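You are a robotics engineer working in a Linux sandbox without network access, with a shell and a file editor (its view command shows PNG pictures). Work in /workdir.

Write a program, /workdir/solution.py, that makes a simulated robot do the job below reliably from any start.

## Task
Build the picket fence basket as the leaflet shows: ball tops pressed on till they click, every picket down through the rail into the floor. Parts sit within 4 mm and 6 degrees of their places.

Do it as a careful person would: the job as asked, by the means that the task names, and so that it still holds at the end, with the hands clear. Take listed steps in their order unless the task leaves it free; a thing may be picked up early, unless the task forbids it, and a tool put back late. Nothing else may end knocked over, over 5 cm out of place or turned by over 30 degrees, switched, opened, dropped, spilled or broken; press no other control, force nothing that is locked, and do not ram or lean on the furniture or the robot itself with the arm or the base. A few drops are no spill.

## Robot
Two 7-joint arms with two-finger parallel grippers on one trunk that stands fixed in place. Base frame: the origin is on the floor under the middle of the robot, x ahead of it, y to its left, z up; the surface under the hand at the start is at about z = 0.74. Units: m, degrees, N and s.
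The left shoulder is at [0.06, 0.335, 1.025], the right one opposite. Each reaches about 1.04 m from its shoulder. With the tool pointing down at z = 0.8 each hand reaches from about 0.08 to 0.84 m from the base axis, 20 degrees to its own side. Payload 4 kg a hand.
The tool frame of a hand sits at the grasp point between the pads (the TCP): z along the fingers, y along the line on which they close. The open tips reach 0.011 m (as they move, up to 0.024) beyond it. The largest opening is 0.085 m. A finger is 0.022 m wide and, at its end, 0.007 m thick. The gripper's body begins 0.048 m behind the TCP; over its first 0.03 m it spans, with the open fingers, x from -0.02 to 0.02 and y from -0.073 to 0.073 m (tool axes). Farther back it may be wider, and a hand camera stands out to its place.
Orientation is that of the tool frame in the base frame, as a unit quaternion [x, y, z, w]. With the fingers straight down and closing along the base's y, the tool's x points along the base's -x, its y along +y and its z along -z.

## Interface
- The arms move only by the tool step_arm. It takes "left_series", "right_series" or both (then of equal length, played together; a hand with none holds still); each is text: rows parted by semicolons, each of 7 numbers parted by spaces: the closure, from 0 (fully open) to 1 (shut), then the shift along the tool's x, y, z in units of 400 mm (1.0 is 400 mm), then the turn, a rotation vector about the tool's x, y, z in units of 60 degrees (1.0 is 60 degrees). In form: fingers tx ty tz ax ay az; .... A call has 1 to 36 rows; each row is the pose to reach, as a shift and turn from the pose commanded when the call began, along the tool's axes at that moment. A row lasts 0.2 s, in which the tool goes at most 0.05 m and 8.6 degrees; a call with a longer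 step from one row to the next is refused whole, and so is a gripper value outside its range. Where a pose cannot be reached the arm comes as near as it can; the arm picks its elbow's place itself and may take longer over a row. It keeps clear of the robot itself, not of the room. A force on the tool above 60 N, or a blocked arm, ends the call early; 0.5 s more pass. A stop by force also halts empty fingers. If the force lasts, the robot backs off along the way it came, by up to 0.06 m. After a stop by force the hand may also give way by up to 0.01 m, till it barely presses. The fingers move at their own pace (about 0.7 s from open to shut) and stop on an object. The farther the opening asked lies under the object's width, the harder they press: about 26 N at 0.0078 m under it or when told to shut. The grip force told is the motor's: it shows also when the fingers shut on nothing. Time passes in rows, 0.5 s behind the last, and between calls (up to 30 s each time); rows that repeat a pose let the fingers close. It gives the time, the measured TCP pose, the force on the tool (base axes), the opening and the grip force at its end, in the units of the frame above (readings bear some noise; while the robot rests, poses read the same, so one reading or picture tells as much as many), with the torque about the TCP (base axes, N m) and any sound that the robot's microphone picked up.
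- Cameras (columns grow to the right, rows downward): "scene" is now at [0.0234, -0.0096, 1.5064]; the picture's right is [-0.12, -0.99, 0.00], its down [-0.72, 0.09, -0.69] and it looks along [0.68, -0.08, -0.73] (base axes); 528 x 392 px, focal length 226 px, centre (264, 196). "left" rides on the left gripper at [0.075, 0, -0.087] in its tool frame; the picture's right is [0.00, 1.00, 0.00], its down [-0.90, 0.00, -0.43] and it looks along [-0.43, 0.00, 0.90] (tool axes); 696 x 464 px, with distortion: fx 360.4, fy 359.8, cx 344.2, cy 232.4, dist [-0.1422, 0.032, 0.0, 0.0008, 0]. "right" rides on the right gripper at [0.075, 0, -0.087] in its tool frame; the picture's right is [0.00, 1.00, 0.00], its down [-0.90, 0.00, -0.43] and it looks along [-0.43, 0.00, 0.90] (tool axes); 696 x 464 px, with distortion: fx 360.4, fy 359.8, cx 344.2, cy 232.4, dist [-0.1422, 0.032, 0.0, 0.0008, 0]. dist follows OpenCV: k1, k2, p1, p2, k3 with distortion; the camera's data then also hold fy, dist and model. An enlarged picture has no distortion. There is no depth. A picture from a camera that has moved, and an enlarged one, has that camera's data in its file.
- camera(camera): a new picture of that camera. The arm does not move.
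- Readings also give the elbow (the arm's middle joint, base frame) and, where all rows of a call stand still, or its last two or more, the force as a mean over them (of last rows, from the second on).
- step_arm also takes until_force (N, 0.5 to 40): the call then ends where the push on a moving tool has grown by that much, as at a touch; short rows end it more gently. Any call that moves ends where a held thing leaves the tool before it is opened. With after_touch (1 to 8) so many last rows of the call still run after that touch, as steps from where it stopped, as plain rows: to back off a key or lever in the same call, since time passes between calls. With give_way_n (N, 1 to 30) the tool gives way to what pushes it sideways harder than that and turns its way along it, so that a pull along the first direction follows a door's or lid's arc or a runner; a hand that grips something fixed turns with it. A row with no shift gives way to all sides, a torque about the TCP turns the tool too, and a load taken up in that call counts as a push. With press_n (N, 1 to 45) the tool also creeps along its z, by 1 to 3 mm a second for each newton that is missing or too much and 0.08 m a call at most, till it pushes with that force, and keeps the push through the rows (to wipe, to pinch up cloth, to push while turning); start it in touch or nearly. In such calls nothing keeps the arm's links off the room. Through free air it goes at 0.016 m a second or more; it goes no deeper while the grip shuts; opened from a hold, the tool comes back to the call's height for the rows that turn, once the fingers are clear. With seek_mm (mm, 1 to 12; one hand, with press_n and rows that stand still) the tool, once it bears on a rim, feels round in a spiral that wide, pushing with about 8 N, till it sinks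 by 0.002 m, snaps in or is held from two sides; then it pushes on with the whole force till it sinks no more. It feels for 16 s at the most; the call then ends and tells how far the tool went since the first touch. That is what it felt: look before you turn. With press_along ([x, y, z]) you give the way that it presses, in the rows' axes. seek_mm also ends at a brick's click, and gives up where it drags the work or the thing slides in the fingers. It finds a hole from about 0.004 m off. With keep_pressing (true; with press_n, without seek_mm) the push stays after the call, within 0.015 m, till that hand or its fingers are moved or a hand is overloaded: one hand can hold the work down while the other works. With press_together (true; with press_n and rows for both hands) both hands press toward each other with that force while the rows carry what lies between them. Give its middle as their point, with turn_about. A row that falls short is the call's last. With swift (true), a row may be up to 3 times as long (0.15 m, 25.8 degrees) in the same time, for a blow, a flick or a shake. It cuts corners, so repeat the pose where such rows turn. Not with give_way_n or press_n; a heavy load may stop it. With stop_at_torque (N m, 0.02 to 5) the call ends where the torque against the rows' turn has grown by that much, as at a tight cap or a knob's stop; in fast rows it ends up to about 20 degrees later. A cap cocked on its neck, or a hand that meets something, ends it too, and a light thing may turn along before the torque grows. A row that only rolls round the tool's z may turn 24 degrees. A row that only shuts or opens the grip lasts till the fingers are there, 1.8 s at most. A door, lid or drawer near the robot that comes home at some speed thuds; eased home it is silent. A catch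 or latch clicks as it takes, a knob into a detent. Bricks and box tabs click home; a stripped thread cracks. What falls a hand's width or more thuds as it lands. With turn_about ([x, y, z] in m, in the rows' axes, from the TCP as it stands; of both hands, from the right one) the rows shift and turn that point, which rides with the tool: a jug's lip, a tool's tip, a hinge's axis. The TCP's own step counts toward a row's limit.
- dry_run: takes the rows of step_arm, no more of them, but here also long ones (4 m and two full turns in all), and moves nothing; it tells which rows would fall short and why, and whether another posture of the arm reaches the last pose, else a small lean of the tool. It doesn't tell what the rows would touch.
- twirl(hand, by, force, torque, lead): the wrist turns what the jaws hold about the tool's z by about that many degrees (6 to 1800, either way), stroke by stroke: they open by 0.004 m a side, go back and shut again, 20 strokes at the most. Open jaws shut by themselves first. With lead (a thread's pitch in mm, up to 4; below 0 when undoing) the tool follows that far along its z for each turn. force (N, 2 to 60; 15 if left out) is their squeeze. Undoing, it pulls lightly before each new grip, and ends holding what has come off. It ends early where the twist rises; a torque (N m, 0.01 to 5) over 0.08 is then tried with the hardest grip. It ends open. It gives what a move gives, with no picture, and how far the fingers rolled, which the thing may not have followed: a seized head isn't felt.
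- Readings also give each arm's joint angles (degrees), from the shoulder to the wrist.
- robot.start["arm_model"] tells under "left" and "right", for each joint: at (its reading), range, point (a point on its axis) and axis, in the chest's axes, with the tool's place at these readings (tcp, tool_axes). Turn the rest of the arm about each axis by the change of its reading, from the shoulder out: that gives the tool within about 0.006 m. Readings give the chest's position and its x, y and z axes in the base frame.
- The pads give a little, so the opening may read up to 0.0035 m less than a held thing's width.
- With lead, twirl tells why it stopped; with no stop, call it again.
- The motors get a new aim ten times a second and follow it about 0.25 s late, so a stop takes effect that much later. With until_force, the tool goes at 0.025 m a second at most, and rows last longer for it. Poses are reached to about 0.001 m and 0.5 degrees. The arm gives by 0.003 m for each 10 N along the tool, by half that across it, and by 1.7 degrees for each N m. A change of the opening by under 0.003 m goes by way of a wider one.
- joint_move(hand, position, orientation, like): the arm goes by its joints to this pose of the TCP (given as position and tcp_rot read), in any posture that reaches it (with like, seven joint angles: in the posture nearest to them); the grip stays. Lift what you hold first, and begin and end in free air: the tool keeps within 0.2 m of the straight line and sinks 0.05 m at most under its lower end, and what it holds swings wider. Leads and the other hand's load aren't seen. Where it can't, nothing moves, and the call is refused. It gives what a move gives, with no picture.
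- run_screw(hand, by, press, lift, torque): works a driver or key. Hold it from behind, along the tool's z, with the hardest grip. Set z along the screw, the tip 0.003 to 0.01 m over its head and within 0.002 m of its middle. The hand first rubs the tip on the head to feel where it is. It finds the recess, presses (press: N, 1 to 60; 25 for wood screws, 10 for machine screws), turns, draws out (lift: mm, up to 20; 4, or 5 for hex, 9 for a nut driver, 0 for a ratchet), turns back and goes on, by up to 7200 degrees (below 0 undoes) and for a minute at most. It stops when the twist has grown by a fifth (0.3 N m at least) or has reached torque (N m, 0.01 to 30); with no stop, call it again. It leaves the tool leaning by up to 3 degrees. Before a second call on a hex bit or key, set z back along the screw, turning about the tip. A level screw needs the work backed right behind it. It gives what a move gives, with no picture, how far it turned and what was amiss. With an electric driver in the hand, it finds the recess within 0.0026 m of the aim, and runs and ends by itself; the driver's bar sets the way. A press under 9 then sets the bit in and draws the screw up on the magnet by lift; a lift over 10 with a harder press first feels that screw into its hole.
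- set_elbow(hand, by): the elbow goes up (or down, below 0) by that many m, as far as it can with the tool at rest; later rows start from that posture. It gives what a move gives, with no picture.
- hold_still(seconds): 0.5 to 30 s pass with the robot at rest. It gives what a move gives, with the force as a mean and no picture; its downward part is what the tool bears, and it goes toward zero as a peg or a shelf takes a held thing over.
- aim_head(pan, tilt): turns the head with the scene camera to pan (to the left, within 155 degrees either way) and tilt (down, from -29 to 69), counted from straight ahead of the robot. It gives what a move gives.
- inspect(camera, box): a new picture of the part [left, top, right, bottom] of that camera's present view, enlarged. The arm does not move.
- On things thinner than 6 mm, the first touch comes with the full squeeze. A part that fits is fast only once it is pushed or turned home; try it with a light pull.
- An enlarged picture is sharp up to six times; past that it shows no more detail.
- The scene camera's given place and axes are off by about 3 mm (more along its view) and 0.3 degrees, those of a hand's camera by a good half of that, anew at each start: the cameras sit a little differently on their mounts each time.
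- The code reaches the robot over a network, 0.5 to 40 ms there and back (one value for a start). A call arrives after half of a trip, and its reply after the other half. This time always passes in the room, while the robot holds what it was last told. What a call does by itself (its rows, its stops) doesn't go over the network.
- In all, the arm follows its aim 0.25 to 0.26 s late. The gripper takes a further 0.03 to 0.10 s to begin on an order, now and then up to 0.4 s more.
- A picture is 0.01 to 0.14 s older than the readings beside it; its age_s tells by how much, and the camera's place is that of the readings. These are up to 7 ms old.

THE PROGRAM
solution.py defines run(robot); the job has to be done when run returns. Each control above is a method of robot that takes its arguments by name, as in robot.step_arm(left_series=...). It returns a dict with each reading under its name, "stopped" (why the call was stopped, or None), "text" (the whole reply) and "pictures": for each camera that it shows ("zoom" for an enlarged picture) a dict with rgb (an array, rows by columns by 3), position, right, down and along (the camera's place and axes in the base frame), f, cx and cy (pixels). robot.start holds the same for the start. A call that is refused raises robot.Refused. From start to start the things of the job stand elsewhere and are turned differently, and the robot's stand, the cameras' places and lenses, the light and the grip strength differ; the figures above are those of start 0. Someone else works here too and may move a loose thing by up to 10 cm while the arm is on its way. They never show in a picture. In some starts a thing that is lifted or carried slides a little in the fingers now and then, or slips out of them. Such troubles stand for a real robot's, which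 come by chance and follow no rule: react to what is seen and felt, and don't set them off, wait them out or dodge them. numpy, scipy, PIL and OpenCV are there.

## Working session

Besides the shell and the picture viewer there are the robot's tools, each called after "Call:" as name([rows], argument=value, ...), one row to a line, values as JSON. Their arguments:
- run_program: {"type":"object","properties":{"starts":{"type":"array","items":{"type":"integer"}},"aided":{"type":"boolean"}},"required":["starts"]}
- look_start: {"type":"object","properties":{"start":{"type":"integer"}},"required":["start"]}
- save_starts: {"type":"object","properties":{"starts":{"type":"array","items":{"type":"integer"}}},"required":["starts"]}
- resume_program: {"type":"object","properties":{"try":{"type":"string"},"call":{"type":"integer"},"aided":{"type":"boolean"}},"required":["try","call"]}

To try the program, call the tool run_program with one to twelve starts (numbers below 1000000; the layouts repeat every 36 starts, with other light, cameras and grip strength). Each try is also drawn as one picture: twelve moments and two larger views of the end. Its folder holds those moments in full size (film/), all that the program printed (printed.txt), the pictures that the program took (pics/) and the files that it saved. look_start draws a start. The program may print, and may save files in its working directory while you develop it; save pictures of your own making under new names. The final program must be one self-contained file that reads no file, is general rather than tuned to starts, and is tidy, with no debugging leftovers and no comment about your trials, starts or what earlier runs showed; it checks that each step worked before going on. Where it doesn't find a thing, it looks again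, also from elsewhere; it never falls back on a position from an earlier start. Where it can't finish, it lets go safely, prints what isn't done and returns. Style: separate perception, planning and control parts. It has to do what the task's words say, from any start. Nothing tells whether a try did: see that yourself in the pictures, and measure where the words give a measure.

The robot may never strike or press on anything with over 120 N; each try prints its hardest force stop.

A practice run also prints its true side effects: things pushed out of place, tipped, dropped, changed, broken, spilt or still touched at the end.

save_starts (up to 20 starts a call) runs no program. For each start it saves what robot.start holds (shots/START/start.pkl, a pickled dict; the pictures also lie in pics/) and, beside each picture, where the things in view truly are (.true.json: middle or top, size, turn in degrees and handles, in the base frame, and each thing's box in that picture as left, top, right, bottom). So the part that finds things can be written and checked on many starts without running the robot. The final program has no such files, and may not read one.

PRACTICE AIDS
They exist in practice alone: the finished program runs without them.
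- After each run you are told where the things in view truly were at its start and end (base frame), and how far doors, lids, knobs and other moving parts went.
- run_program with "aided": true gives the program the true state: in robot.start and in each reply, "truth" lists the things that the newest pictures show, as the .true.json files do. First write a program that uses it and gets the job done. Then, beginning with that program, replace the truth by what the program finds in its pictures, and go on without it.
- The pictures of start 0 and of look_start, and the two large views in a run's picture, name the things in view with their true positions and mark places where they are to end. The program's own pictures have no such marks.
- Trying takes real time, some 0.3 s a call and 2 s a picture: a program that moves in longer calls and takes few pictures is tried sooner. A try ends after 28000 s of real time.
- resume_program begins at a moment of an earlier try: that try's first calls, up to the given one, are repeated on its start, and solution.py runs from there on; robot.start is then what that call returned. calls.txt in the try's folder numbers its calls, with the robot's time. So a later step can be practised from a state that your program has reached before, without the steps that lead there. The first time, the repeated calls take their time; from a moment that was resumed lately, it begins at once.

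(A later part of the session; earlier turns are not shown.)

```bash
cd /workdir && cat src/30_view.py src/40_find.py
```

```text
# ----------------------------------------------------------------------------------------------
# Perception
# ----------------------------------------------------------------------------------------------

class View:
    """A picture with its camera's pose, corrected for the camera's seat, colour cast and offset."""

    def __init__(self, picture, seat=np.zeros(6), gain=1.0, offset=0.0):
        self.rgb = (np.asarray(picture["rgb"]) * gain).astype(np.float32)
        self.log = np.log(self.rgb + 8)
        self.told = shift(np.asarray(picture["position"]) - offset)
        axes = np.column_stack([picture[name] for name in ("right", "down", "along")])
        self.told[:3, :3] = Rotation.from_matrix(axes).as_matrix()
        self.pose = nudge(self.told, seat)
        self.focal = np.array([picture["f"], picture.get("fy", picture["f"])])
        self.centre = np.array([picture["cx"], picture["cy"]]) - 0.5
        self.lens = np.asarray(picture.get("dist", np.zeros(5)), float)
        self.size = np.array(self.rgb.shape[1::-1])
        self.depth = np.full(self.rgb.shape[:2], 9, np.float32)

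    @property
    def eye(self):
        return origin(self.pose)

    def project(self, points, pose=None):
        local = carry(inverse(self.pose if pose is None else pose), points)
        depth = np.maximum(local[..., 2], 1e-3)
        x, y = local[..., 0] / depth, local[..., 1] / depth
        k1, k2, p1, p2, k3 = self.lens
        r2 = np.minimum(x * x + y * y, 4)
        k = 1 + r2 * (k1 + r2 * (k2 + r2 * k3))
        bent = [x * k + 2 * p1 * x * y + p2 * (r2 + 2 * x * x),
                y * k + 2 * p2 * x * y + p1 * (r2 + 2 * y * y)]
        return np.stack(bent, -1) * self.focal + self.centre

    def rays(self, pixels):
        bent = (np.asarray(pixels, float) - self.centre) / self.focal
        flat = cv2.undistortPoints(bent.reshape(-1, 1, 2), np.eye(3), self.lens).reshape(bent.shape)
        return unit(np.concatenate([flat, np.ones_like(flat[..., :1])], -1)) @ self.pose[:3, :3].T

    def on_level(self, pixels, z):
        rays = self.rays(pixels)
        return self.eye + rays * (z - self.eye[2]) / np.minimum(rays[..., 2:], -1e-3)

    def pixel_size(self, points):
        return np.maximum((points - self.eye) @ axis(self.pose, 2), 1e-3) / self.focal[0]

    def inside(self, pixels, border=1):
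        return np.all((pixels >= border) & (pixels <= self.size - 1 - border), -1)

    def sample(self, image, pixels):
        flat = np.clip(pixels, -1e4, 1e4).astype(np.float32).reshape(-1, pixels.shape[-2], 2)
        values = cv2.remap(image, flat, None, cv2.INTER_LINEAR, borderMode=cv2.BORDER_REPLICATE)
        return values.reshape(pixels.shape[:-1] + image.shape[2:])

    def colours(self, points):
        """Logarithms of red, green and blue at these points."""
        return self.sample(self.log, self.project(points))

    def screened_by(self, cloud, spacing=0.004):
        """Notes how far off the known things are, given as points on their surfaces."""
        pixels, distances = self.project(cloud), np.linalg.norm(cloud - self.eye, axis=1)
        radii = np.minimum(0.6 * spacing / self.pixel_size(cloud) + 0.5, 90).astype(int)
        shown = np.flatnonzero(self.inside(pixels, -radii[:, None]))
        for i in shown[np.argsort(-distances[shown])]:
            cv2.circle(self.depth, np.rint(pixels[i]).astype(int), radii[i], distances[i], -1)
        return self

    def shows(self, points):
        pixels = self.project(points)
        return self.inside(pixels) & (self.sample(self.depth, pixels) > np.linalg.norm(points - self.eye, axis=-1))


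def warmth(log_colours):
    """High on wood, low on the teal mat."""
    return log_colours[..., 0] - log_colours[..., 2]


def redness(log_colours):
    return log_colours[..., 0] - log_colours[..., 1]


def plane_grid(xs, ys, z):
    x, y = np.meshgrid(xs, ys, indexing="ij")
    return np.stack([x, y, np.full_like(x, z)], -1)


# An outline is an array of edge samples, each a point, its tangent and its outward normal.

def edge_line(start, end, outward, spacing=0.004):
    start, end = np.array(start, float), np.array(end, float)
    count = max(1, round(np.linalg.norm(end - start) / spacing))
    return np.array([[start + (end - start) * (i + 0.5) / count, unit(end - start), outward]
                     for i in range(count)])


def edge_rectangle(x, y, z, half, outward, spacing=0.004):
    centre, sides = np.array([x, y, z]), []
    for normal, along, a, b in ((EX, EY, *half), (EY, EX, *half[::-1])):
        for sign in (-1, 1):
            middle, reach = centre + sign * a * normal, (b - 0.0015) * along
            sides.append(edge_line(middle - reach, middle + reach, sign * outward * normal, spacing))
    return np.concatenate(sides)


def edge_circle(centre, radius, outward, first=EX, second=EY, count=12):
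    angles = np.arange(count)[:, None] * 2 * np.pi / count
    radial = np.cos(angles) * first + np.sin(angles) * second
    tangent = np.cos(angles) * second - np.sin(angles) * first
    return np.stack([np.asarray(centre) + radius * radial, tangent, outward * radial], 1)


def carry_outline(pose, outline):
    moved = outline @ pose[:3, :3].T
    moved[:, 0] += origin(pose)
    return moved


def openings_outline(z, hole_radius):
    slots = [edge_rectangle(x, y, z, SLOT_HALF[::-1] if turned else SLOT_HALF, -1)
             for _, x, y, turned in PICKET_PLACES]
    return np.concatenate(slots + [edge_circle((x, y, z), hole_radius, -1) for x, y in HOLES])


def skyline(outline, eye):
    """The part of a top face's rim whose side wall is hidden from the eye."""
    return outline[np.sum(outline[:, 2] * (eye - outline[:, 0]), 1) < 0]


def floor_outline(eye):
    rim = edge_rectangle(0, 0, 0, FLOOR_HALF, 1)
    return np.concatenate([openings_outline(0, FLOOR_HOLE_RADIUS), skyline(rim, eye)])


def rail_outline(eye):
    rim = np.concatenate([edge_rectangle(0, 0, RAIL_THICKNESS, RAIL_HALF, 1),
                          edge_rectangle(0, 0, RAIL_THICKNESS, RAIL_WINDOW, -1)])
    return np.concatenate([openings_outline(RAIL_THICKNESS, RAIL_HOLE_RADIUS), skyline(rim, eye)])


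@cache
def shape_edges(shape):
    """Samples on the edges of a part's pieces, each a point, its tangent and its two faces' normals."""
    samples = []
    for piece in shape.pieces:
        hull = ConvexHull(np.concatenate([
            [(i * shape.thickness / 2, j * width, z) for i in (-1, 1) for j in (-1, 1)] if shape.thickness
            else edge_circle(z * EZ, width, 1, count=24)[:, 0] for z, width in piece]))
        for (face, corner), other in np.ndenumerate(hull.neighbors):
            normals = hull.equations[[face, other], :3]
            if other > face and normals[0] @ normals[1] < 0.999:
                start, end = hull.points[np.delete(hull.simplices[face], corner)]
                spacing = 0.004 if abs(start[2] - end[2]) > 0.03 else 0.0015
                samples += [[*sample[:2], *normals] for sample in edge_line(start, end, EZ, spacing)]
    return np.array(samples)


def silhouette(shape, eye):
    """The outline of a part as seen from this eye."""
    if shape is RAIL:
        return rail_outline(eye)
    points, tangents, first, second = np.moveaxis(shape_edges(shape), 1, 0)
    sight, outward = unit(eye - points), unit(first + second)
    rim = np.sum(sight * first, 1) * np.sum(sight * second, 1) < 0
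    hidden = shape.contains(points + 0.0003 * outward + np.arange(0, 0.04, 0.002)[:, None, None] * sight).any(0)
    return np.stack([points, tangents, outward], 1)[rim & ~hidden]


def darker_outside(slopes):
    return -slopes[..., 0]


def any_change(slopes):
    grey = slopes.mean(-1, keepdims=True)
    return np.sqrt(grey[..., 0] ** 2 + 6 * np.sum((slopes - grey) ** 2, -1))


class EdgeMatch:
    """The picture's edges that lie within some reach of an outline's samples."""

    def __init__(self, view, pose, outline, reach, contrast, camera=None):
        placed = carry_outline(pose, outline)
        points = placed[:, 0]
        pixels = view.project(points, camera)
        tangent = unit(view.project(points + 1e-4 * placed[:, 1], camera) - pixels)
        outward = view.project(points + 1e-4 * placed[:, 2], camera) - pixels
        normal = tangent[:, ::-1] * (1, -1)
        normal *= np.sign(np.sum(normal * outward, 1))[:, None]
        scale = view.pixel_size(points)
        count = int(np.clip(2 * reach / np.median(scale), 4, 160)) + 4
        steps = np.arange(-count, count + 1) / 2
        track = pixels[:, None] + steps[:, None] * normal[:, None]
        profile = np.mean([view.sample(view.rgb, track + side * tangent[:, None])
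                           for side in (-2, -1, 0, 1, 2)], 0)
        slopes = ndimage.gaussian_filter1d(profile, 1.6, axis=1, order=1)
        strength = contrast(slopes / (profile.mean(1, keepdims=True) + 15))[:, 3:-3]
        best = np.argmax(strength[:, 1:-1], 1) + 1
        before, peak, after = (strength[np.arange(len(best)), best + i] for i in (-1, 0, 1))
        offset = steps[3:-3][best] + 0.25 * (after - before) / np.maximum(2 * peak - before - after, 1e-6)
        self.shown = view.inside(track[:, 0]) & view.inside(track[:, -1]) & view.shows(points)
        keep = self.shown & (peak > 0.008) & (peak >= np.maximum(before, after))
        self.view, self.points, self.scale, self.strength = view, outline[keep, 0], scale[keep], peak[keep]
        self.normal, self.edges = normal[keep], (pixels + offset[:, None] * normal)[keep]

    def misses(self, pose, camera=None):
        """How far each sample lies off its edge."""
        pixels = self.view.project(carry(pose, self.points), camera)
        return np.sum((pixels - self.edges) * self.normal, 1) * self.scale


def tempered(misses, scale):
    """Residuals whose squares grow only slowly for samples that caught a wrong edge."""
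    return np.sign(misses) * np.sqrt(np.log1p((misses / scale) ** 2))


def fit_outline(views, pose, outline_for, freedom, reaches, contrast=darker_outside):
    """Refines a pose on picture edges. Gives the pose and the share of its outline that was seen.

    freedom: the expected error along and about each of the pose's own axes; 0 holds it fixed.
    """
    freedom, start = np.array(freedom, float), pose
    free = np.diag(freedom)[:, freedom > 0]
    state = np.zeros(free.shape[1])
    for reach in reaches:
        matches = [EdgeMatch(view, pose, outline_for(carry(inverse(pose), view.eye)), reach, contrast)
                   for view in views]

        def residuals(trial):
            misses = np.concatenate([match.misses(nudge(start, free @ trial)) for match in matches])
            return np.concatenate([tempered(misses, reach / 4), trial])

        state = least_squares(residuals, state, method="lm", max_nfev=200).x
        pose = nudge(start, free @ state)
    hits = sum(np.sum(np.abs(match.misses(pose)) < np.maximum(0.0005, match.scale)) for match in matches)
    return pose, hits / max(sum(match.shown.sum() for match in matches), 20)


def calibrate(views_by_camera, kit):
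    """Fits the kit's pose and each camera's seat to views of the floor from several sides."""
    names = list(views_by_camera)
    kit_freedom = np.array([0.02, 0.02, 0.0001, 0, 0, 3])
    seat_freedom = np.array([0.0015] * 3 + [0.15] * 3) / 4

    def unpack(state):
        seats = {name: state[6 * i + 6:6 * i + 12] * seat_freedom * (2 if name == "scene" else 1)
                 for i, name in enumerate(names)}
        return nudge(kit, state[:6] * kit_freedom), seats

    matches = []
    for name in names:
        for view in views_by_camera[name]:
            seen, share = fit_outline([view], kit, floor_outline, [0.02, 0.02, 0.005, 0.3, 0.3, 3],
                                      (0.008, 0.004, 0.002, 0.001))
            if share > 0.4:
                outline = floor_outline(carry(inverse(seen), view.eye))
                matches.append((name, EdgeMatch(view, seen, outline, 0.0008, darker_outside)))

    def residuals(state, scale):
        pose, seats = unpack(state)
        misses = [match.misses(pose, nudge(match.view.told, seats[name])) for name, match in matches]
        return np.concatenate([tempered(miss, scale) for miss in misses] + [state * 0.0003 / scale])

    state = np.zeros(6 + 6 * len(names))
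    for scale in (0.004, 0.0003):
        state = least_squares(residuals, state, args=(scale,), method="lm").x
    used = {name: sum(other == name for other, _ in matches) for name in names}
    return *unpack(state), used


def find_kit(view):
    """The kit's rough pose from an overview: the teal mat with its wooden floor and blocks."""
    cell, z = 0.005, TABLE_HEIGHT - TABLE_Z
    xs, ys = np.arange(0.0, 1.1, cell), np.arange(-0.9, 0.9, cell)
    plan = warmth(view.colours(plane_grid(xs, ys, z - 0.008))).astype(np.float32)
    around = plane_grid(np.arange(-70, 56) * cell, np.arange(-90, 91) * cell, 0)
    best = (0.4, None)
    for yaw in range(-24, 25, 2):
        x, y, _ = np.moveaxis(carry(turn(-yaw * EZ), around), -1, 0)

        def within(x0, x1, y0, y1, margin=0.0):
            return (x > x0 - margin) & (x < x1 + margin) & (y > y0 - margin) & (y < y1 + margin)

        wood = ~within(*MAT_X, *MAT_Y)
        for block in TRAY_BLOCKS:
            wood |= within(*block[:4])
        known = within(*MAT_X, *MAT_Y, 0.03) & ~within(-0.13, 0.2, -0.42, -0.14)
        scores = cv2.matchTemplate(plan, wood.astype(np.float32), cv2.TM_CCOEFF_NORMED,
                                   mask=known.astype(np.float32))
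        scores = np.where(np.abs(scores) <= 1, scores, 0)
        i, j = np.unravel_index(np.argmax(scores), scores.shape)
        if scores[i, j] > best[0]:
            best = scores[i, j], shift(xs[i + 70], ys[j + 90], z) @ turn(yaw * EZ)
    if best[1] is None:
        return None
    return fit_outline([view], best[1], floor_outline, [0.01, 0.01, 0, 0, 0, 1], (0.008, 0.006))[0]


def colour_gain(view, kit):
    """The factors that give the basket's floor the colour of pine in even light."""
    middle = plane_grid(np.linspace(-0.05, 0.05, 30), np.linspace(-0.07, 0.07, 30), 0)
    seen = view.sample(view.rgb, view.project(carry(kit, middle)))
    return np.array([190, 150, 98]) / np.maximum(np.median(seen, (0, 1)), 10)


def bluer_inside(slopes):
    return -slopes[..., 2]


def leaflet_outline(_eye=None):
    ridge = carry(turn(LEAFLET_LEAN * EY), LEAFLET_HEIGHT * EZ)
    side = LEAFLET_HALF * EY
    return np.concatenate([edge_line(a, b, outward, 0.03) for a, b, outward in (
        (-side, side, -unit(ridge)), (ridge - side, ridge + side, unit(ridge)),
        (side, ridge + side, EY), (-side, ridge - side, -EY))])


def find_leaflet(view, kit):
    """The pose of the standing leaflet's lower front edge, by its white margin; None if not seen."""
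    outline = leaflet_outline()[::2]
    feet = carry(kit, plane_grid(np.arange(0.1, 0.42, 0.008), np.arange(-0.4, 0.45, 0.008), TABLE_Z))
    feet, blue, best = feet.reshape(-1, 1, 3), cv2.GaussianBlur(view.log[..., 2], (0, 0), 0.7), (0.12, None)
    for yaw in range(-36, 37, 3):
        points, _, outward = np.moveaxis(carry_outline(turn((yaw + yaw_of(kit)) * EZ), outline), 1, 0)
        inner, outer = (view.sample(blue, view.project(feet + points + step * outward)) for step in (-0.009, 0.009))
        scores = np.clip(inner - outer, -0.3, 0.3).mean(1)
        if scores.max() > best[0]:
            best = scores.max(), shift(feet[np.argmax(scores), 0]) @ turn((yaw + yaw_of(kit)) * EZ)
    if best[1] is None:
        return None
    return fit_outline([view], best[1], leaflet_outline, [0.02, 0.02, 0, 0, 0, 5], (0.015, 0.008), bluer_inside)[0]


PALE_RIM = 0.0005  # the outermost rim of a ball top mirrors its surroundings and isn't gold


def goldness(log_colours):
    return log_colours[..., 1] - log_colours[..., 2] - 0.7 * np.abs(redness(log_colours) - 0.15)


def gold_patches(view):
    gold = goldness(cv2.GaussianBlur(view.log, (0, 0), 1)) > 0.5
    contours, _ = cv2.findContours(gold.astype(np.uint8), cv2.RETR_EXTERNAL, cv2.CHAIN_APPROX_NONE)
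    return [contour[:, 0] for contour in contours if len(contour) > 8]


def spot_balls(view, kit, leaflet, known):
    """Rough places of ball tops other than the known ones, each with the share of a ball that shows."""
    page = None if leaflet is None else cv2.convexHull(
        view.project(carry(leaflet, leaflet_outline()[:, 0])).astype(np.float32))
    spots = []
    for patch in gold_patches(view):
        place = view.on_level(patch.mean(0), origin(kit)[2] - 0.008)
        if np.all(np.abs(carry(inverse(kit), place)[:2]) < FLOOR_HALF):
            place = view.on_level(patch.mean(0), origin(kit)[2] + BALL_RADIUS)
        rays, way = view.rays(patch), unit(place - view.eye)
        if any(np.linalg.norm(np.cross(way, other - view.eye)) < BALL_RADIUS for other in known):
            continue
        across = unit(np.cross(way, axis(view.pose, 0)))
        rim = rays @ np.column_stack([across, np.cross(way, across)]) * np.linalg.norm(place - view.eye)
        rim = (rim / BALL_RADIUS).astype(np.float32)
        share, radius = cv2.contourArea(rim) / np.pi, cv2.minEnclosingCircle(rim)[1]
        printed = page is not None and cv2.pointPolygonTest(page, patch.mean(0), True) > 3
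        nearby = np.all(np.abs(carry(inverse(kit), place)[:2]) < (0.36, 0.62))
        if nearby and not printed and 0.2 < share < 1.8 and 0.7 < radius < 1.6 and share > 0.35 * radius ** 2:
            spots.append((place, share))
    return spots


def ball_misses(pose, eyes, rays):
    """How far rays pass outside a ball top, which is a convex collar under a convex head."""
    way = origin(pose) - eyes
    offsets = rays * np.sum(way * rays, 1, keepdims=True) - way
    first, angles = unit(offsets)[:, None], np.radians(np.arange(-90, 91, 6))[:, None]
    normals = np.cos(angles) * first + np.sin(angles) * np.cross(rays[:, None], first)
    rise, reached = (normals @ axis(pose, 2))[..., None], np.sum(normals * offsets[:, None], -1)
    extents = [rise * heights + np.sqrt(1.000001 - rise ** 2) * radii for heights, radii in map(np.transpose, BALL.pieces)]
    return np.minimum(*(np.max(reached - extent.max(-1), 1) for extent in extents))


def ball_rim(views, near):
    """Eyes and rays along the rim of the gold patch that lies nearest to a place in each view."""
    rims = []
    for view in views:
        pixel, radius = view.project(near), BALL_RADIUS / view.pixel_size(near)
        patches = [patch for patch in gold_patches(view) if cv2.contourArea(patch) > radius ** 2]
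        if patches:
            patch = min(patches, key=lambda patch: np.linalg.norm(patch.mean(0) - pixel))
            rays = view.rays(patch[np.linspace(0, len(patch) - 1, 90).astype(int)])
            rims.append(np.stack([np.broadcast_to(view.eye, rays.shape), rays]))
    return rims


def measure_ball(views, near, height_known=False):
    """The pose of a standing or lying ball top near a place; None if none shows there."""
    rims = ball_rim(views, near)
    if not rims:
        return None
    eyes, rays = np.concatenate(rims, 1)
    middle = rims[0][1].mean(0)
    centre = eyes[0] + middle * (near[2] - eyes[0, 2]) / middle[2]
    fits, freedom = [], np.array([0.02, 0.02, 0 if height_known else 0.02])
    for tilt, heading in [(0, 0)] + [(BALL_LYING_TILT, heading) for heading in range(0, 360, 45)]:
        def pose_of(state):
            return shift(centre + state[:3] * freedom) @ turn((heading + state[3] * 90) * EZ) @ turn(tilt * EY)

        state = np.zeros(4)
        for scale in (0.003, 0.0004):
            state = least_squares(lambda trial: np.concatenate(
                [tempered(ball_misses(pose_of(trial), eyes, rays) + PALE_RIM, scale), trial]), state, method="lm").x
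        share = np.mean(np.abs(ball_misses(pose_of(state), eyes, rays) + PALE_RIM) < 0.0007)
        fits.append((share - (0.06 if tilt else 0), pose_of(state)))
    share, pose = max(fits, key=lambda fit: fit[0])
    return pose if share > 0.45 else None


def picket_colours(views, pickets):
    """Names the colours of the ten pickets by their rank in redness."""
    face = np.array([(0, y, z) for y in (-0.005, 0, 0.005) for z in np.linspace(0.105, 0.125, 5)])
    reds = [np.median([redness(view.colours(carry(pose, face))) for view in views]) for pose in pickets]
    names = sorted((colour for colour, *_ in PICKET_PLACES), key=["white", "pink", "red"].index)
    return [names[rank] for rank in np.argsort(np.argsort(reds))]
```

```bash
cd /workdir && cat src/50_plan.py src/55_grasp.py
```

```text
# ----------------------------------------------------------------------------------------------
# Planning
# ----------------------------------------------------------------------------------------------

SIDES = {"left": 1, "right": -1}
FINGERS_DOWN = np.diag([-1.0, 1, -1, 1])
CAMERA_PLACE = np.array([0.075, 0, -0.087])
WRIST = Shape("wrist", (((-0.200, 0.046), (-0.160, 0.046)), ((-0.160, 0.038), (-0.100, 0.038))))
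FULL_OPENING, FINGERTIP = 0.085, 0.024
ROW_SHIFT, ROW_TURN = 0.040, 7.2


def tool_axes(yaw, pitch=0.0):
    """At yaw 0 the hand's camera is on the robot's side; a positive pitch lifts it."""
    return turn(yaw * EZ) @ FINGERS_DOWN @ turn(pitch * EY)


class Arm:
    """An arm's reach and postures. bench: the tray's pose when first seen, in the bench's middle."""

    SWIVEL = 12

    def __init__(self, side, model, chest):
        self.side, self.sign, self.bench = side, SIDES[side], np.eye(4)
        self.points, self.axes = carry(chest, model["point"]), np.array(model["axis"])
        self.readings, self.limits = np.array(model["at"]), np.array(model["range"])
        self.tool = chest @ shift(model["tcp"])
        self.tool[:3, :3] = np.transpose(model["tool_axes"])
        self.shoulder = self.points[1]
        chain = [*self.points[1::2], origin(self.tool)]
        self.upper, self.fore, self.hand = np.linalg.norm(np.diff(chain, axis=0), axis=1)
        self.straight_tool, _, straight_axes = self.links(np.zeros(7))
        self.senses = np.sign(straight_axes.sum(1))

    @property
    def rest(self):
        y = np.clip(origin(self.bench)[1] + self.sign * (BENCH_HALF - 0.17), -0.46, 0.46)
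        return shift(0.46, y, 1.08) @ tool_axes(140 * self.sign)

    def serves(self, point):
        """Whether the hand may work here while the other one rests."""
        return self.sign * carry(inverse(self.bench), point)[1] > -0.15

    def links(self, joints):
        """The tool's pose and each joint's place and axis."""
        pose, points, axes = np.eye(4), [], []
        for point, joint_axis, angle in zip(self.points, self.axes, joints - self.readings):
            points.append(carry(pose, point))
            axes.append(pose[:3, :3] @ joint_axis)
            pose = pose @ shift(point) @ turn(joint_axis * angle) @ shift(-point)
        return pose @ self.tool, np.array(points), np.array(axes)

    def is_clear(self, joints):
        """Whether a posture is off the joints' ends, the head and whatever stands beside the bench."""
        tool, points, _ = self.links(joints)
        across = carry(inverse(self.bench), [points[3], points[5], origin(tool)])[:, 1]
        return (np.all((joints > self.limits[:, 0] + 2) & (joints < self.limits[:, 1] - 2))
                and np.all(np.abs(across) < BENCH_HALF - 0.105) and np.hypot(*points[3, :2]) > 0.2)

    def tracked(self, joints, path):
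        """The postures along a path when the joints move as little as they can."""
        for goal in path:
            for share in (1 / 3, 1 / 2, 1):
                tool, points, axes = self.links(joints)
                jacobian = np.vstack([np.cross(axes, origin(tool) - points).T, axes.T])
                miss = np.r_[origin(goal) - origin(tool), np.radians(turn_of(goal @ inverse(tool)))]
                step = jacobian.T @ np.linalg.solve(jacobian @ jacobian.T + 1e-6 * np.eye(6), miss)
                joints = joints + share * np.degrees(step)
            yield joints

    def can_follow(self, joints, path):
        return all(self.is_clear(after) and after[3] > 10 and np.abs(after - before).max() < 35
                   for before, after in itertools.pairwise(itertools.chain([joints], self.tracked(joints, path))))

    def posture_for(self, joints, start, path):
        """A posture at start, near the present one, from which the path can be followed; or None."""
        postures = [self.joints(start, swivel) for swivel in (12, 0, 25, -12, 40, -25, 55, -40)]
        return next((posture for posture in postures if self.can_follow(posture, path)
                     and all(map(self.is_clear, np.linspace(joints, posture, 6)[1:]))), None)

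    def joints(self, poses, swivel=SWIVEL):
        """Joint angles, within a few degrees, with the elbow swung outward from its highest place."""
        line = origin(poses) - self.hand * axis(poses, 2) - self.shoulder
        length, along = np.linalg.norm(line, axis=-1, keepdims=True), unit(line)
        left = unit(np.cross(EZ, along))
        aside = np.cos(np.radians(swivel)) * np.cross(along, left) + np.sin(np.radians(swivel)) * self.sign * left
        cosine = np.clip((self.upper ** 2 + length ** 2 - self.fore ** 2) / (2 * self.upper * length),
                         -0.99999, 0.99999)
        upper = cosine * along + np.sqrt(1 - cosine ** 2) * aside
        fore = unit(line - self.upper * upper)
        hinge = unit(np.cross(upper, fore))

        def link_frame(link):
            return np.stack([np.cross(hinge, link), hinge, link], -1)

        def ball_joint(m, way):
            return [np.arctan2(way * m[..., 1, 2], way * m[..., 0, 2]), way * np.arccos(np.clip(m[..., 2, 2], -1, 1)),
                    np.arctan2(way * m[..., 2, 1], -way * m[..., 2, 0])]

        shoulder = link_frame(upper)
        wrist = np.swapaxes(link_frame(fore), -1, -2) @ poses[..., :3, :3] @ self.straight_tool[:3, :3].T
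        angles = [*ball_joint(shoulder, np.where(shoulder[..., 2, 0] < 0, 1, -1)),
                  np.arccos(np.clip(np.sum(upper * fore, -1), -1, 1)), *ball_joint(wrist, 1)]
        return np.degrees(np.stack(angles, -1)) * self.senses

    def strain(self, poses):
        """0 for an easy pose, more near the joints' ends or a straight joint, infinite out of reach."""
        joints = self.joints(poses)
        outward = self.sign * carry(inverse(self.bench), origin(poses) - self.hand * axis(poses, 2))[..., 1]
        bend, wrist, roll = (np.abs(joints[..., i]) for i in (3, 5, 6))
        room = np.stack([bend, self.limits[3, 1] - bend, wrist, self.limits[5, 1] - wrist,
                         self.limits[6, 1] - roll, BENCH_HALF - outward, outward + BENCH_HALF], -1)
        least, easy = np.array([[16, 4, 12, 6, 25, 0.13, 0.38], [40, 14, 25, 20, 75, 0.2, 0.5]])
        strain = 3 * np.sum(np.maximum((easy - room) / (easy - least), 0) ** 2, -1)
        return np.where(np.all(room >= least, -1), strain, np.inf)


def spread(start, end, spacing):
    distance = np.linalg.norm(np.subtract(end, start))
    return np.linspace(start, end, int(np.ceil(distance / spacing)) + 1)


def box_points(low, high, spacing):
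    ticks, faces = [spread(a, b, spacing) for a, b in zip(low, high)], []
    for i in range(3):
        face = ticks[:i] + [ticks[i][[0, -1]]] + ticks[i + 1:]
        faces.append(np.stack(np.meshgrid(*face), -1).reshape(-1, 3))
    return np.concatenate(faces)


@cache
def shape_points(shape, spacing):
    """Points on a part's surface, in its frame."""
    if shape is RAIL:
        points = box_points((-RAIL_HALF[0], -RAIL_HALF[1], 0), (*RAIL_HALF, RAIL_THICKNESS), spacing)
        openings = [(0, 0, RAIL_WINDOW)] + [(x, y, np.roll(SLOT_HALF, angle // 90)) for _, x, y, angle in PICKET_PLACES]
        return points[np.all([np.any(np.abs(points[:, :2] - (x, y)) >= half, 1) for x, y, half in openings], 0)]
    corners = [(shape.foot, 0), *shape.profile, (shape.top, 0)]
    sections = np.concatenate([spread(a, b, spacing) for a, b in itertools.pairwise(corners)])
    half = shape.thickness / 2
    return np.concatenate([
        box_points((-half, -width, z), (half, width, z), spacing) if half
        else edge_circle(z * EZ, width, 1, count=int(2 * np.pi * width / spacing) + 1)[:, 0]
        for z, width in sections])


@cache
def leaflet_points(spacing):
    ridge = carry(turn(LEAFLET_LEAN * EY), LEAFLET_HEIGHT * EZ)
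    slopes = np.concatenate([spread(0 * EX, ridge, 1.4 * spacing), spread(ridge, 1.7 * ridge[0] * EX, 1.4 * spacing)])
    return (slopes[:, None] + spread(-LEAFLET_HALF * EY, LEAFLET_HALF * EY, spacing)).reshape(-1, 3)


@cache
def hand_points(opening, spacing=0.0035):
    """Points on the hand's surface, in the tool frame."""
    inner = opening / 2
    finger = [(FINGERTIP, 0.011, inner + 0.007), (0.018, 0.011, inner + 0.013), (-0.012, 0.011, inner + 0.014),
              (-0.018, 0.015, inner + 0.031), (-0.030, 0.019, inner + 0.035), (-0.066, 0.019, 0.067)]
    sections = np.concatenate([spread(a, b, spacing) for a, b in itertools.pairwise(finger)])
    finger = np.concatenate([spread((*a, z), (*b, z), spacing) for z, x, y in sections
                             for a, b in itertools.pairwise([(x, inner), (x, y), (-x, y), (-x, inner), (x, inner)])])
    lens = shift(CAMERA_PLACE) @ turn(-25.5 * EY)
    return np.concatenate([
        finger, finger * (1, -1, 1),
        box_points((-0.019, -0.040, -0.048), (0.019, 0.040, -0.048), spacing),
        box_points((-0.055, -0.020, -0.083), (-0.030, 0.020, -0.083), spacing),
        box_points((-0.055, -0.020, -0.125), (-0.055, 0.020, -0.083), spacing * 2),
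        box_points((0.035, -0.046, -0.165), (0.080, 0.046, -0.138), spacing * 2),
        shape_points(WRIST, spacing * 2),
        edge_circle(-0.100 * EZ, 0.038, 1, count=72)[:, 0],
        carry(lens, box_points((-0.013, -0.013, -0.026), (0.013, 0.013, 0), spacing)),
        carry(lens, box_points((-0.050, -0.006, -0.008), (-0.013, 0.006, -0.008), spacing)),
    ])


class Relief:
    """The heights of all that stands on the table, also grown by each of several margins."""

    CELL, CORNER, CELLS = 0.001, np.array([-0.45, -0.70]), np.array([1050, 1400])
    MARGINS = (0.001, 0.002, 0.004, 0.007, 0.011, 0.020)

    def __init__(self, kit, leaflet, parts):
        self.kit, self.leaflet, self.parts = kit, leaflet, parts
        self.ground = np.full(self.CELLS, TABLE_Z, np.float32)
        for x0, x1, y0, y1, top in [(*MAT_X, *MAT_Y, MAT_Z)] + TRAY_BLOCKS:
            (i0, i1), (j0, j1) = self.cells(np.array([(x0, y0), (x1, y1)]))
            self.ground[i0:i1 + 1, j0:j1 + 1] = top
        self.heights = self.ground.copy()
        clouds = [carry(pose, shape_points(shape, 0.7 * self.CELL)) for shape, pose in parts]
        if leaflet is not None:
            clouds.append(carry(leaflet, leaflet_points(0.7 * self.CELL)))
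        for cloud in clouds:
            local = carry(inverse(kit), cloud)
            np.maximum.at(self.heights, self.cells(local), local[:, 2].astype(np.float32))
        self.grown, grown, flat = [], self.heights, np.maximum(self.ground, MAT_Z) + 0.001
        for before, margin in itertools.pairwise((0,) + self.MARGINS):
            size = 2 * round((margin - before) / self.CELL) + 1
            grown = cv2.dilate(grown, cv2.getStructuringElement(cv2.MORPH_ELLIPSE, (size, size)))
            self.grown.append(np.where(grown > flat, grown + margin / 2, grown))

    @cached_property
    def bare(self):
        return Relief(self.kit, self.leaflet, [])

    @cached_property
    def tree(self):
        return KDTree(np.concatenate([carry(pose, shape_points(shape, 0.002)) for shape, pose in self.parts]))

    def cells(self, local):
        index = np.clip(np.rint((local[..., :2] - self.CORNER) / self.CELL), 0, self.CELLS - 1).astype(int)
        return index[..., 0], index[..., 1]

    def height_at(self, points):
        return origin(self.kit)[2] + self.heights[self.cells(carry(inverse(self.kit), points))]

    def ground_at(self, points):
        return origin(self.kit)[2] + self.ground[self.cells(carry(inverse(self.kit), points))]

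    def clearance(self, pose, points):
        """The widest margin with which a body can come straight down to this pose; 0 if it can't."""
        local = carry(inverse(self.kit) @ pose, points)
        for margin, grown in zip(self.MARGINS[::-1], self.grown[::-1]):
            local = local[local[:, 2] < grown[self.cells(local)]]
            if not len(local):
                return margin
        return 0.0

    def room(self, pose, points):
        """The widest margin round a body at this pose, where it may reach under other things."""
        margin = self.bare.clearance(pose, points)
        if margin:
            margin = min(margin, self.tree.query(carry(pose, points), distance_upper_bound=0.012)[0].min() - 0.0005)
        return max((less for less in self.MARGINS if less <= margin), default=0.0)

    def lift(self, pose, points):
        """How far over this pose a body is free to move sideways."""
        local = carry(inverse(self.kit) @ pose, points)
        return np.max(np.maximum(self.grown[-1][self.cells(local)], 0) - local[:, 2]) + 0.010

    def hover(self, pose, points):
        return raised(pose, max(self.lift(pose, points), 0))


def straight_path(start, end, step=ROW_SHIFT, twist_like=0.0):
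    """Poses a row apart, from after start to end. The lean and the twist change evenly."""
    leans = [swing(-EZ, axis(pose, 2)) for pose in (start, end)]
    yaws = [yaw_of(turn(-lean) @ pose @ FINGERS_DOWN) for lean, pose in zip(leans, (start, end))]
    twist = wrap(yaws[1] - yaws[0] - twist_like) + twist_like
    way, lean = origin(end) - origin(start), leans[1] - leans[0]
    count = max(1, int(np.ceil(max(np.linalg.norm(way) / step, np.hypot(np.linalg.norm(lean), twist) / ROW_TURN))))
    while True:
        path = [shift(origin(start) + way * a) @ turn(leans[0] + lean * a) @ tool_axes(yaws[0] + twist * a)
                for a in np.linspace(0, 1, count + 1)]
        if all(gap(a, b)[1] <= ROW_TURN + 0.5 for a, b in itertools.pairwise(path)):
            return path[1:]
        count += 1


def crossing_path(arm, relief, start, end, points):
    """A path up from start and over all obstacles to a pose at or above end."""
    rolls = arm.joints(np.array([start, end]))[:, 6]
    line = [start] + straight_path(start, end, 0.012, twist_like=arm.sign * (rolls[0] - rolls[1]))
    needs = np.array([origin(pose)[2] + relief.lift(pose, points) for pose in line])
    needs[[0, -1]] = np.maximum(needs[[0, -1]], (origin(start)[2], origin(end)[2]))
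    heights = needs.copy()
    for i, j in itertools.combinations(range(len(line)), 2):
        heights[i:j + 1] = np.maximum(heights[i:j + 1], np.linspace(needs[i], needs[j], j - i + 1))
    arch = [raised(pose, height - origin(pose)[2]) for pose, height in zip(line, heights)]
    path = straight_path(start, arch[0], 0.03) + arch[:1] if heights[0] > origin(start)[2] else [start]
    for pose, following in itertools.pairwise(arch[1:]):
        distance, angle = gap(path[-1], following)
        if distance > ROW_SHIFT or angle > ROW_TURN:
            path += straight_path(path[-1], pose)
    return path + straight_path(path[-1], arch[-1])


def routes(arm, relief, start, end, points):
    """Paths from start to over end: the direct one, then ones by way of easy poses."""
    yield crossing_path(arm, relief, start, end, points)
    for like in (end, start):
        easy = shift(origin(arm.rest) * (1, 0.5, 0.95) - origin(like)) @ like
        first = crossing_path(arm, relief, start, easy, points)
        yield first + crossing_path(arm, relief, first[-1], end, points)


def viewing_pose(target, yaw, pitch, distance, off_axis=12):
    """A tool pose whose camera sees the target clear of the fingers, this far off the tool's z."""
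    return (shift(target) @ tool_axes(yaw, pitch)
            @ shift(-CAMERA_PLACE - distance * axis(turn(-off_axis * EY), 2)))


NARROWNESS = dict(zip(Relief.MARGINS, (24, 12, 4, 1.2, 0.3, 0)))
SLIDE_ALLOWANCE = 0.010


@dataclass(frozen=True, eq=False)
class Grasp:
    """A tool pose in a part's frame. Only a fitting grasp leaves room to put the part in its place."""
    tool: np.ndarray
    width: float
    opening: float
    cost: float = 0.0
    fitting: bool = True


def pinch(point, yaw, pitch, depth):
    """A tool pose that has this point between the pads, this deep behind the fingertips."""
    return shift(point) @ tool_axes(yaw, pitch) @ shift(0, 0, depth - FINGERTIP)


def pinch_reaching(point, yaw, pitch, depth, way):
    """A pinch on the line through a point along a way, whose fingertips reach just as far as that point."""
    tool = pinch(point, yaw, pitch, depth)
    corners = carry(tool, [(x, 0, FINGERTIP) for x in (-0.011, 0.011)])
    return shift(-way * np.max((corners - point) @ way)) @ tool


@cache
def grasps_for(shape):
    if shape is BALL:
        return [Grasp(pinch(0 * EZ, 0, pitch, depth) @ shift(aside * np.sign(pitch), 0, 0), 0.024, 0.036, cost,
                      abs(pitch) <= 45 and not aside)
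                for pitch in (*np.arange(-60, 61, 7.5), -112, -97, -82, 82, 97, 112)
                for depth, aside, cost in ((0.012, 0, 0), (0.009, 0, 0.5), (0.005, 0, 2.5), (0.005, 0.006, 4))]
    if shape is RAIL:
        return [Grasp(pinch_reaching((x, y, -0.007), yaw + flip, pitch, 0.011, -EZ), 0.024, 0.040, cost + abs(pitch) / 15)
                for x, y, yaw, cost in ((-0.064, 0, 90, 0), (0, 0.088, 0, 6)) for flip in (0, 180)
                for pitch in (-30, -15, 0, 15, 30)]
    height, width = {POST: (0.060, 0.018), PICKET: (0.1105, 0.005), HEART: (0.130, 0.005)}[shape]
    grasps = [Grasp(pinch_reaching(height * EZ, 90, pitch, 0.012, -EZ), width, width + 0.017)
              for pitch in np.arange(-45, 46, 7.5)]
    crosswise = [(90, width, 0.0075, 2)] + [(0, 0.024, 0.0021, 2), (0, 0.024, 0.007, 1)] * (shape is not POST)
    for (yaw, width, past, cost), z, angle, sign in itertools.product(
            crosswise, (0.030, 0.055, 0.082) + (0.112,) * (shape is not POST), range(45, 136, 15), (-1, 1)):
        way = axis(tool_axes(yaw, 90 * sign), 2)
        tool = pinch_reaching(z * EZ + past * way, yaw, angle * sign, 0, way)
        grasps.append(Grasp(raised(tool, -0.009 * np.cos(np.radians(angle))), width, width + 0.016, cost,
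                            shape is POST and angle <= 60 and z > 0.05))
    return grasps


def like_poses(shape, pose):
    """The poses in which a part looks as in this one."""
    return np.array([pose @ turn(angle * EZ) for angle in range(0, 360, 180 if shape.thickness else 15)])


def loaded_hand(opening, shape, hold):
    """Points on the hand and on the part that it holds at this pose in the tool frame."""
    part = shape_points(shape, 0.005)
    return np.concatenate([hand_points(opening), carry(hold, part), carry(hold, part - SLIDE_ALLOWANCE * EZ)])


@dataclass
class Stance:
    """A way for one hand to hold a part at a pose. way_out leads from there to under the open sky."""
    side: str
    pose: np.ndarray
    grasp: Grasp
    way_out: np.ndarray
    cost: float
    roll: float

    @property
    def tool(self):
        return self.pose @ self.grasp.tool


def ways_out(relief, shape, pose):
    """Shifts that bring a part out from under other things, shortest first."""
    core = shape.middle + (shape_points(shape, 0.002) - shape.middle) * (0 if shape.thickness else 0.8, 0.8, 0.97)
    start, ways = raised(pose, 0.003), []
    if shape is RAIL or (shape is not BALL and tilt_of(pose) < 8) or relief.clearance(start, core):
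        ways.append(0 * EZ)
    for way in [axis(turn(heading * EZ), 0) for heading in range(0, 360, 30)] + [axis(pose, 2), -axis(pose, 2)]:
        for step in range(1, 35):
            moved = shift(0.005 * step * way) @ start
            if not relief.room(raised(moved, 0.002), core):
                break
            if step % 3 == 0 and relief.clearance(moved, core) >= 0.007:
                ways.append(origin(moved) - origin(pose))
    return sorted(ways, key=np.linalg.norm)


def way_for_hand(relief, tool, points, ways):
    """The first of these ways by which a hand can come and go, with its cost; None if there is none."""
    room = None
    for way in ways:
        if way.any():
            room = relief.room(tool, points) if room is None else room
            if room < 0.002:
                return None
        margin = relief.clearance(shift(way) @ tool, points)
        for step in spread(0 * EZ, way, 0.01)[:-1]:
            margin = margin and min(margin, relief.room(shift(step) @ tool, points))
        if margin >= (0.002 if way.any() else 0.001):
            return way, NARROWNESS[margin] + 3 * way.any() + np.linalg.norm(way) / 0.05
    return None


def stances(arms, relief, shape, pose, ways=(0 * EZ,), grasps=None):
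    """The stances that are clear and in reach, by hand and grasp."""
    found, poses = defaultdict(list), like_poses(shape, pose)
    arms = [arm for arm in arms if arm.serves(carry(pose, shape.middle))]
    for grasp in grasps_for(shape) if grasps is None else grasps:
        tools = poses @ grasp.tool
        leans, slants = np.degrees(np.arccos(np.clip(-tools[:, 2, 2], -1, 1))), np.abs(tools[:, 2, 1])
        body, clear = loaded_hand(grasp.opening, shape, inverse(grasp.tool))[::3], []
        for i in np.flatnonzero((leans < 63) & (slants < (0.8 if shape.thickness else 0.14))):
            access = way_for_hand(relief, tools[i], hand_points(grasp.opening), ways)
            if access:
                door = shift(access[0]) @ tools[i]
                clear.append((i, access[0], raised(door, max(relief.lift(door, body), 0.06)),
                              grasp.cost + access[1] + (leans[i] / 25) ** 2 + 6 * slants[i] ** 2))
        for arm in arms if clear else ():
            numbers, exits, hovers, costs = map(np.array, zip(*clear))
            costs = costs + np.maximum(arm.strain(tools[numbers]), arm.strain(hovers))
            for like, way, cost, roll in zip(poses[numbers], exits, costs, arm.joints(tools[numbers])[:, 6]):
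                if np.isfinite(cost):
                    found[arm.side, grasp].append(Stance(arm.side, like, grasp, way, cost, roll))
    return found


@dataclass
class Transfer:
    cost: float
    pick: Stance = None
    put: Stance = None


def best_transfer(picks, puts, side_costs):
    pairs = ((pick.cost + put.cost + abs(pick.roll - put.roll) / 120 + side_costs[pick.side], pick, put)
             for key in picks if key in puts for pick in picks[key] for put in puts[key])
    return Transfer(*min(pairs, key=lambda pair: pair[0], default=(np.inf,)))


def easiest(arm, start, options):
    """Of pairs of a pose and its cost, the pose that suits the arm best; None if none is in reach."""
    if not options:
        return None
    poses, costs = map(np.array, zip(*options))
    costs = costs + arm.strain(poses) + np.abs(arm.joints(poses)[:, 6] - arm.joints(start)[6]) / 120
    return poses[np.argmin(costs)] if np.isfinite(costs.min()) else None


def viewpoint(arm, relief, start, target, distance, yaws, slant_cost):
    """A free pose from which a hand sees the target. yaws: pairs of a yaw and its cost."""
    return easiest(arm, start, [
        (relief.hover(viewing_pose(target, yaw, pitch, distance, off_axis), hand_points(FULL_OPENING)[::3]),
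         cost + slant_cost * abs(pitch - off_axis))
        for yaw, cost in yaws for pitch in range(-36, 37, 12) for off_axis in (12, 18)])


def pressing_pose(arm, relief, start, top):
    """A pose in which the shut fingertips lie on a part's top."""
    tools = [(pinch(top, yaw, pitch, 0), pitch) for yaw in range(0, 360, 30) for pitch in range(-20, 21, 10)]
    margins = [relief.clearance(tool, hand_points(0)) for tool, _ in tools]
    return easiest(arm, start, [(tool, NARROWNESS[margin] + (pitch / 8) ** 2)
                                for (tool, pitch), margin in zip(tools, margins) if margin])


def pusher_pose(ball_foot, heading):
    """A picket that leans back from a ball top, with its foot against the collar."""
    return (shift(ball_foot) @ turn(heading * EZ) @ shift(-COLLAR_RADIUS - PICKET.thickness / 2, 0, 0.003)
            @ turn(-16 * EY))


def free_pushes(relief, ball):
    """Headings and lengths by which a ball top can slide on its level without meeting anything."""
    foot = origin(ball) * (1, 1, 0) + relief.ground_at(origin(ball)) * EZ
    rim = edge_circle(0 * EZ, COLLAR_RADIUS - 0.001, 1, count=24)[:, 0]
    for heading in yaw_of(relief.kit) + np.arange(0, 360, 7.5):
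        for length in np.arange(0.01, 0.2, 0.01):
            end = foot + length * axis(turn(heading * EZ), 0)
            if np.abs(relief.height_at(end + rim) - foot[2]).max() > 0.002:
                break
            if carry(inverse(relief.kit), end)[0] > MAT_X[0] - 0.022:
                yield foot, heading, length, end


def room_to_pinch(arms, relief, foot):
    """The widest margin with which a hand can take a ball top that stands here."""
    tools = np.array([pinch(foot - BALL.foot * EZ, yaw + yaw_of(relief.kit), pitch, 0.005)
                      for yaw in range(0, 360, 30) for pitch in (-30, -15, 0, 15, 30)])
    in_reach = np.any([(arm.strain(tools) < 4) & arm.serves(foot) for arm in arms], 0)
    return max((relief.clearance(tool, hand_points(0.036)[::2]) for tool in tools[in_reach]), default=0)


@dataclass
class Stroke:
    cost: float
    side: str
    grasp: Grasp
    start: np.ndarray
    end: np.ndarray
    push: np.ndarray


def strokes(arms, relief, ball):
    """Strokes with a held picket that push a ball top to where a hand can take it, best first."""
    found, tip, body = [], shape_points(PICKET, 0.003), carry(ball, shape_points(BALL, 0.003)) - origin(ball)
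    for foot, heading, length, end in free_pushes(relief, ball):
        way = axis(turn(heading * EZ), 0)
        run_up = shift((np.min(body @ way) + 0.002) * way) @ pusher_pose(foot, heading)
        track = np.array([shift(step) @ run_up for step in
                          spread(0 * EX, origin(pusher_pose(end, heading)) - origin(run_up), 0.012)])
        slack = min(relief.clearance(pose, tip) for pose in track)
        room = slack and room_to_pinch(arms, relief, end)
        if room < 0.004:
            continue
        for grasp, flip in itertools.product(grasps_for(PICKET)[4:9], (0, 180)):
            pickets = track @ turn(flip * EZ)
            tools = pickets @ grasp.tool
            margin = min(relief.clearance(tool, hand_points(grasp.width)[::2]) for tool in tools[::2])
            for arm in [arm for arm in arms if margin and all(map(arm.serves, origin(tools)))]:
                cost = (NARROWNESS[room] + NARROWNESS[slack] / 2 + NARROWNESS[margin] + length / 0.03
                        + arm.strain(np.concatenate([tools, raised(tools, 0.18)])).max())
                found.append(Stroke(cost, arm.side, grasp, pickets[0], pickets[-1], length * way))
    return sorted((stroke for stroke in found if np.isfinite(stroke.cost)), key=lambda stroke: stroke.cost)
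```

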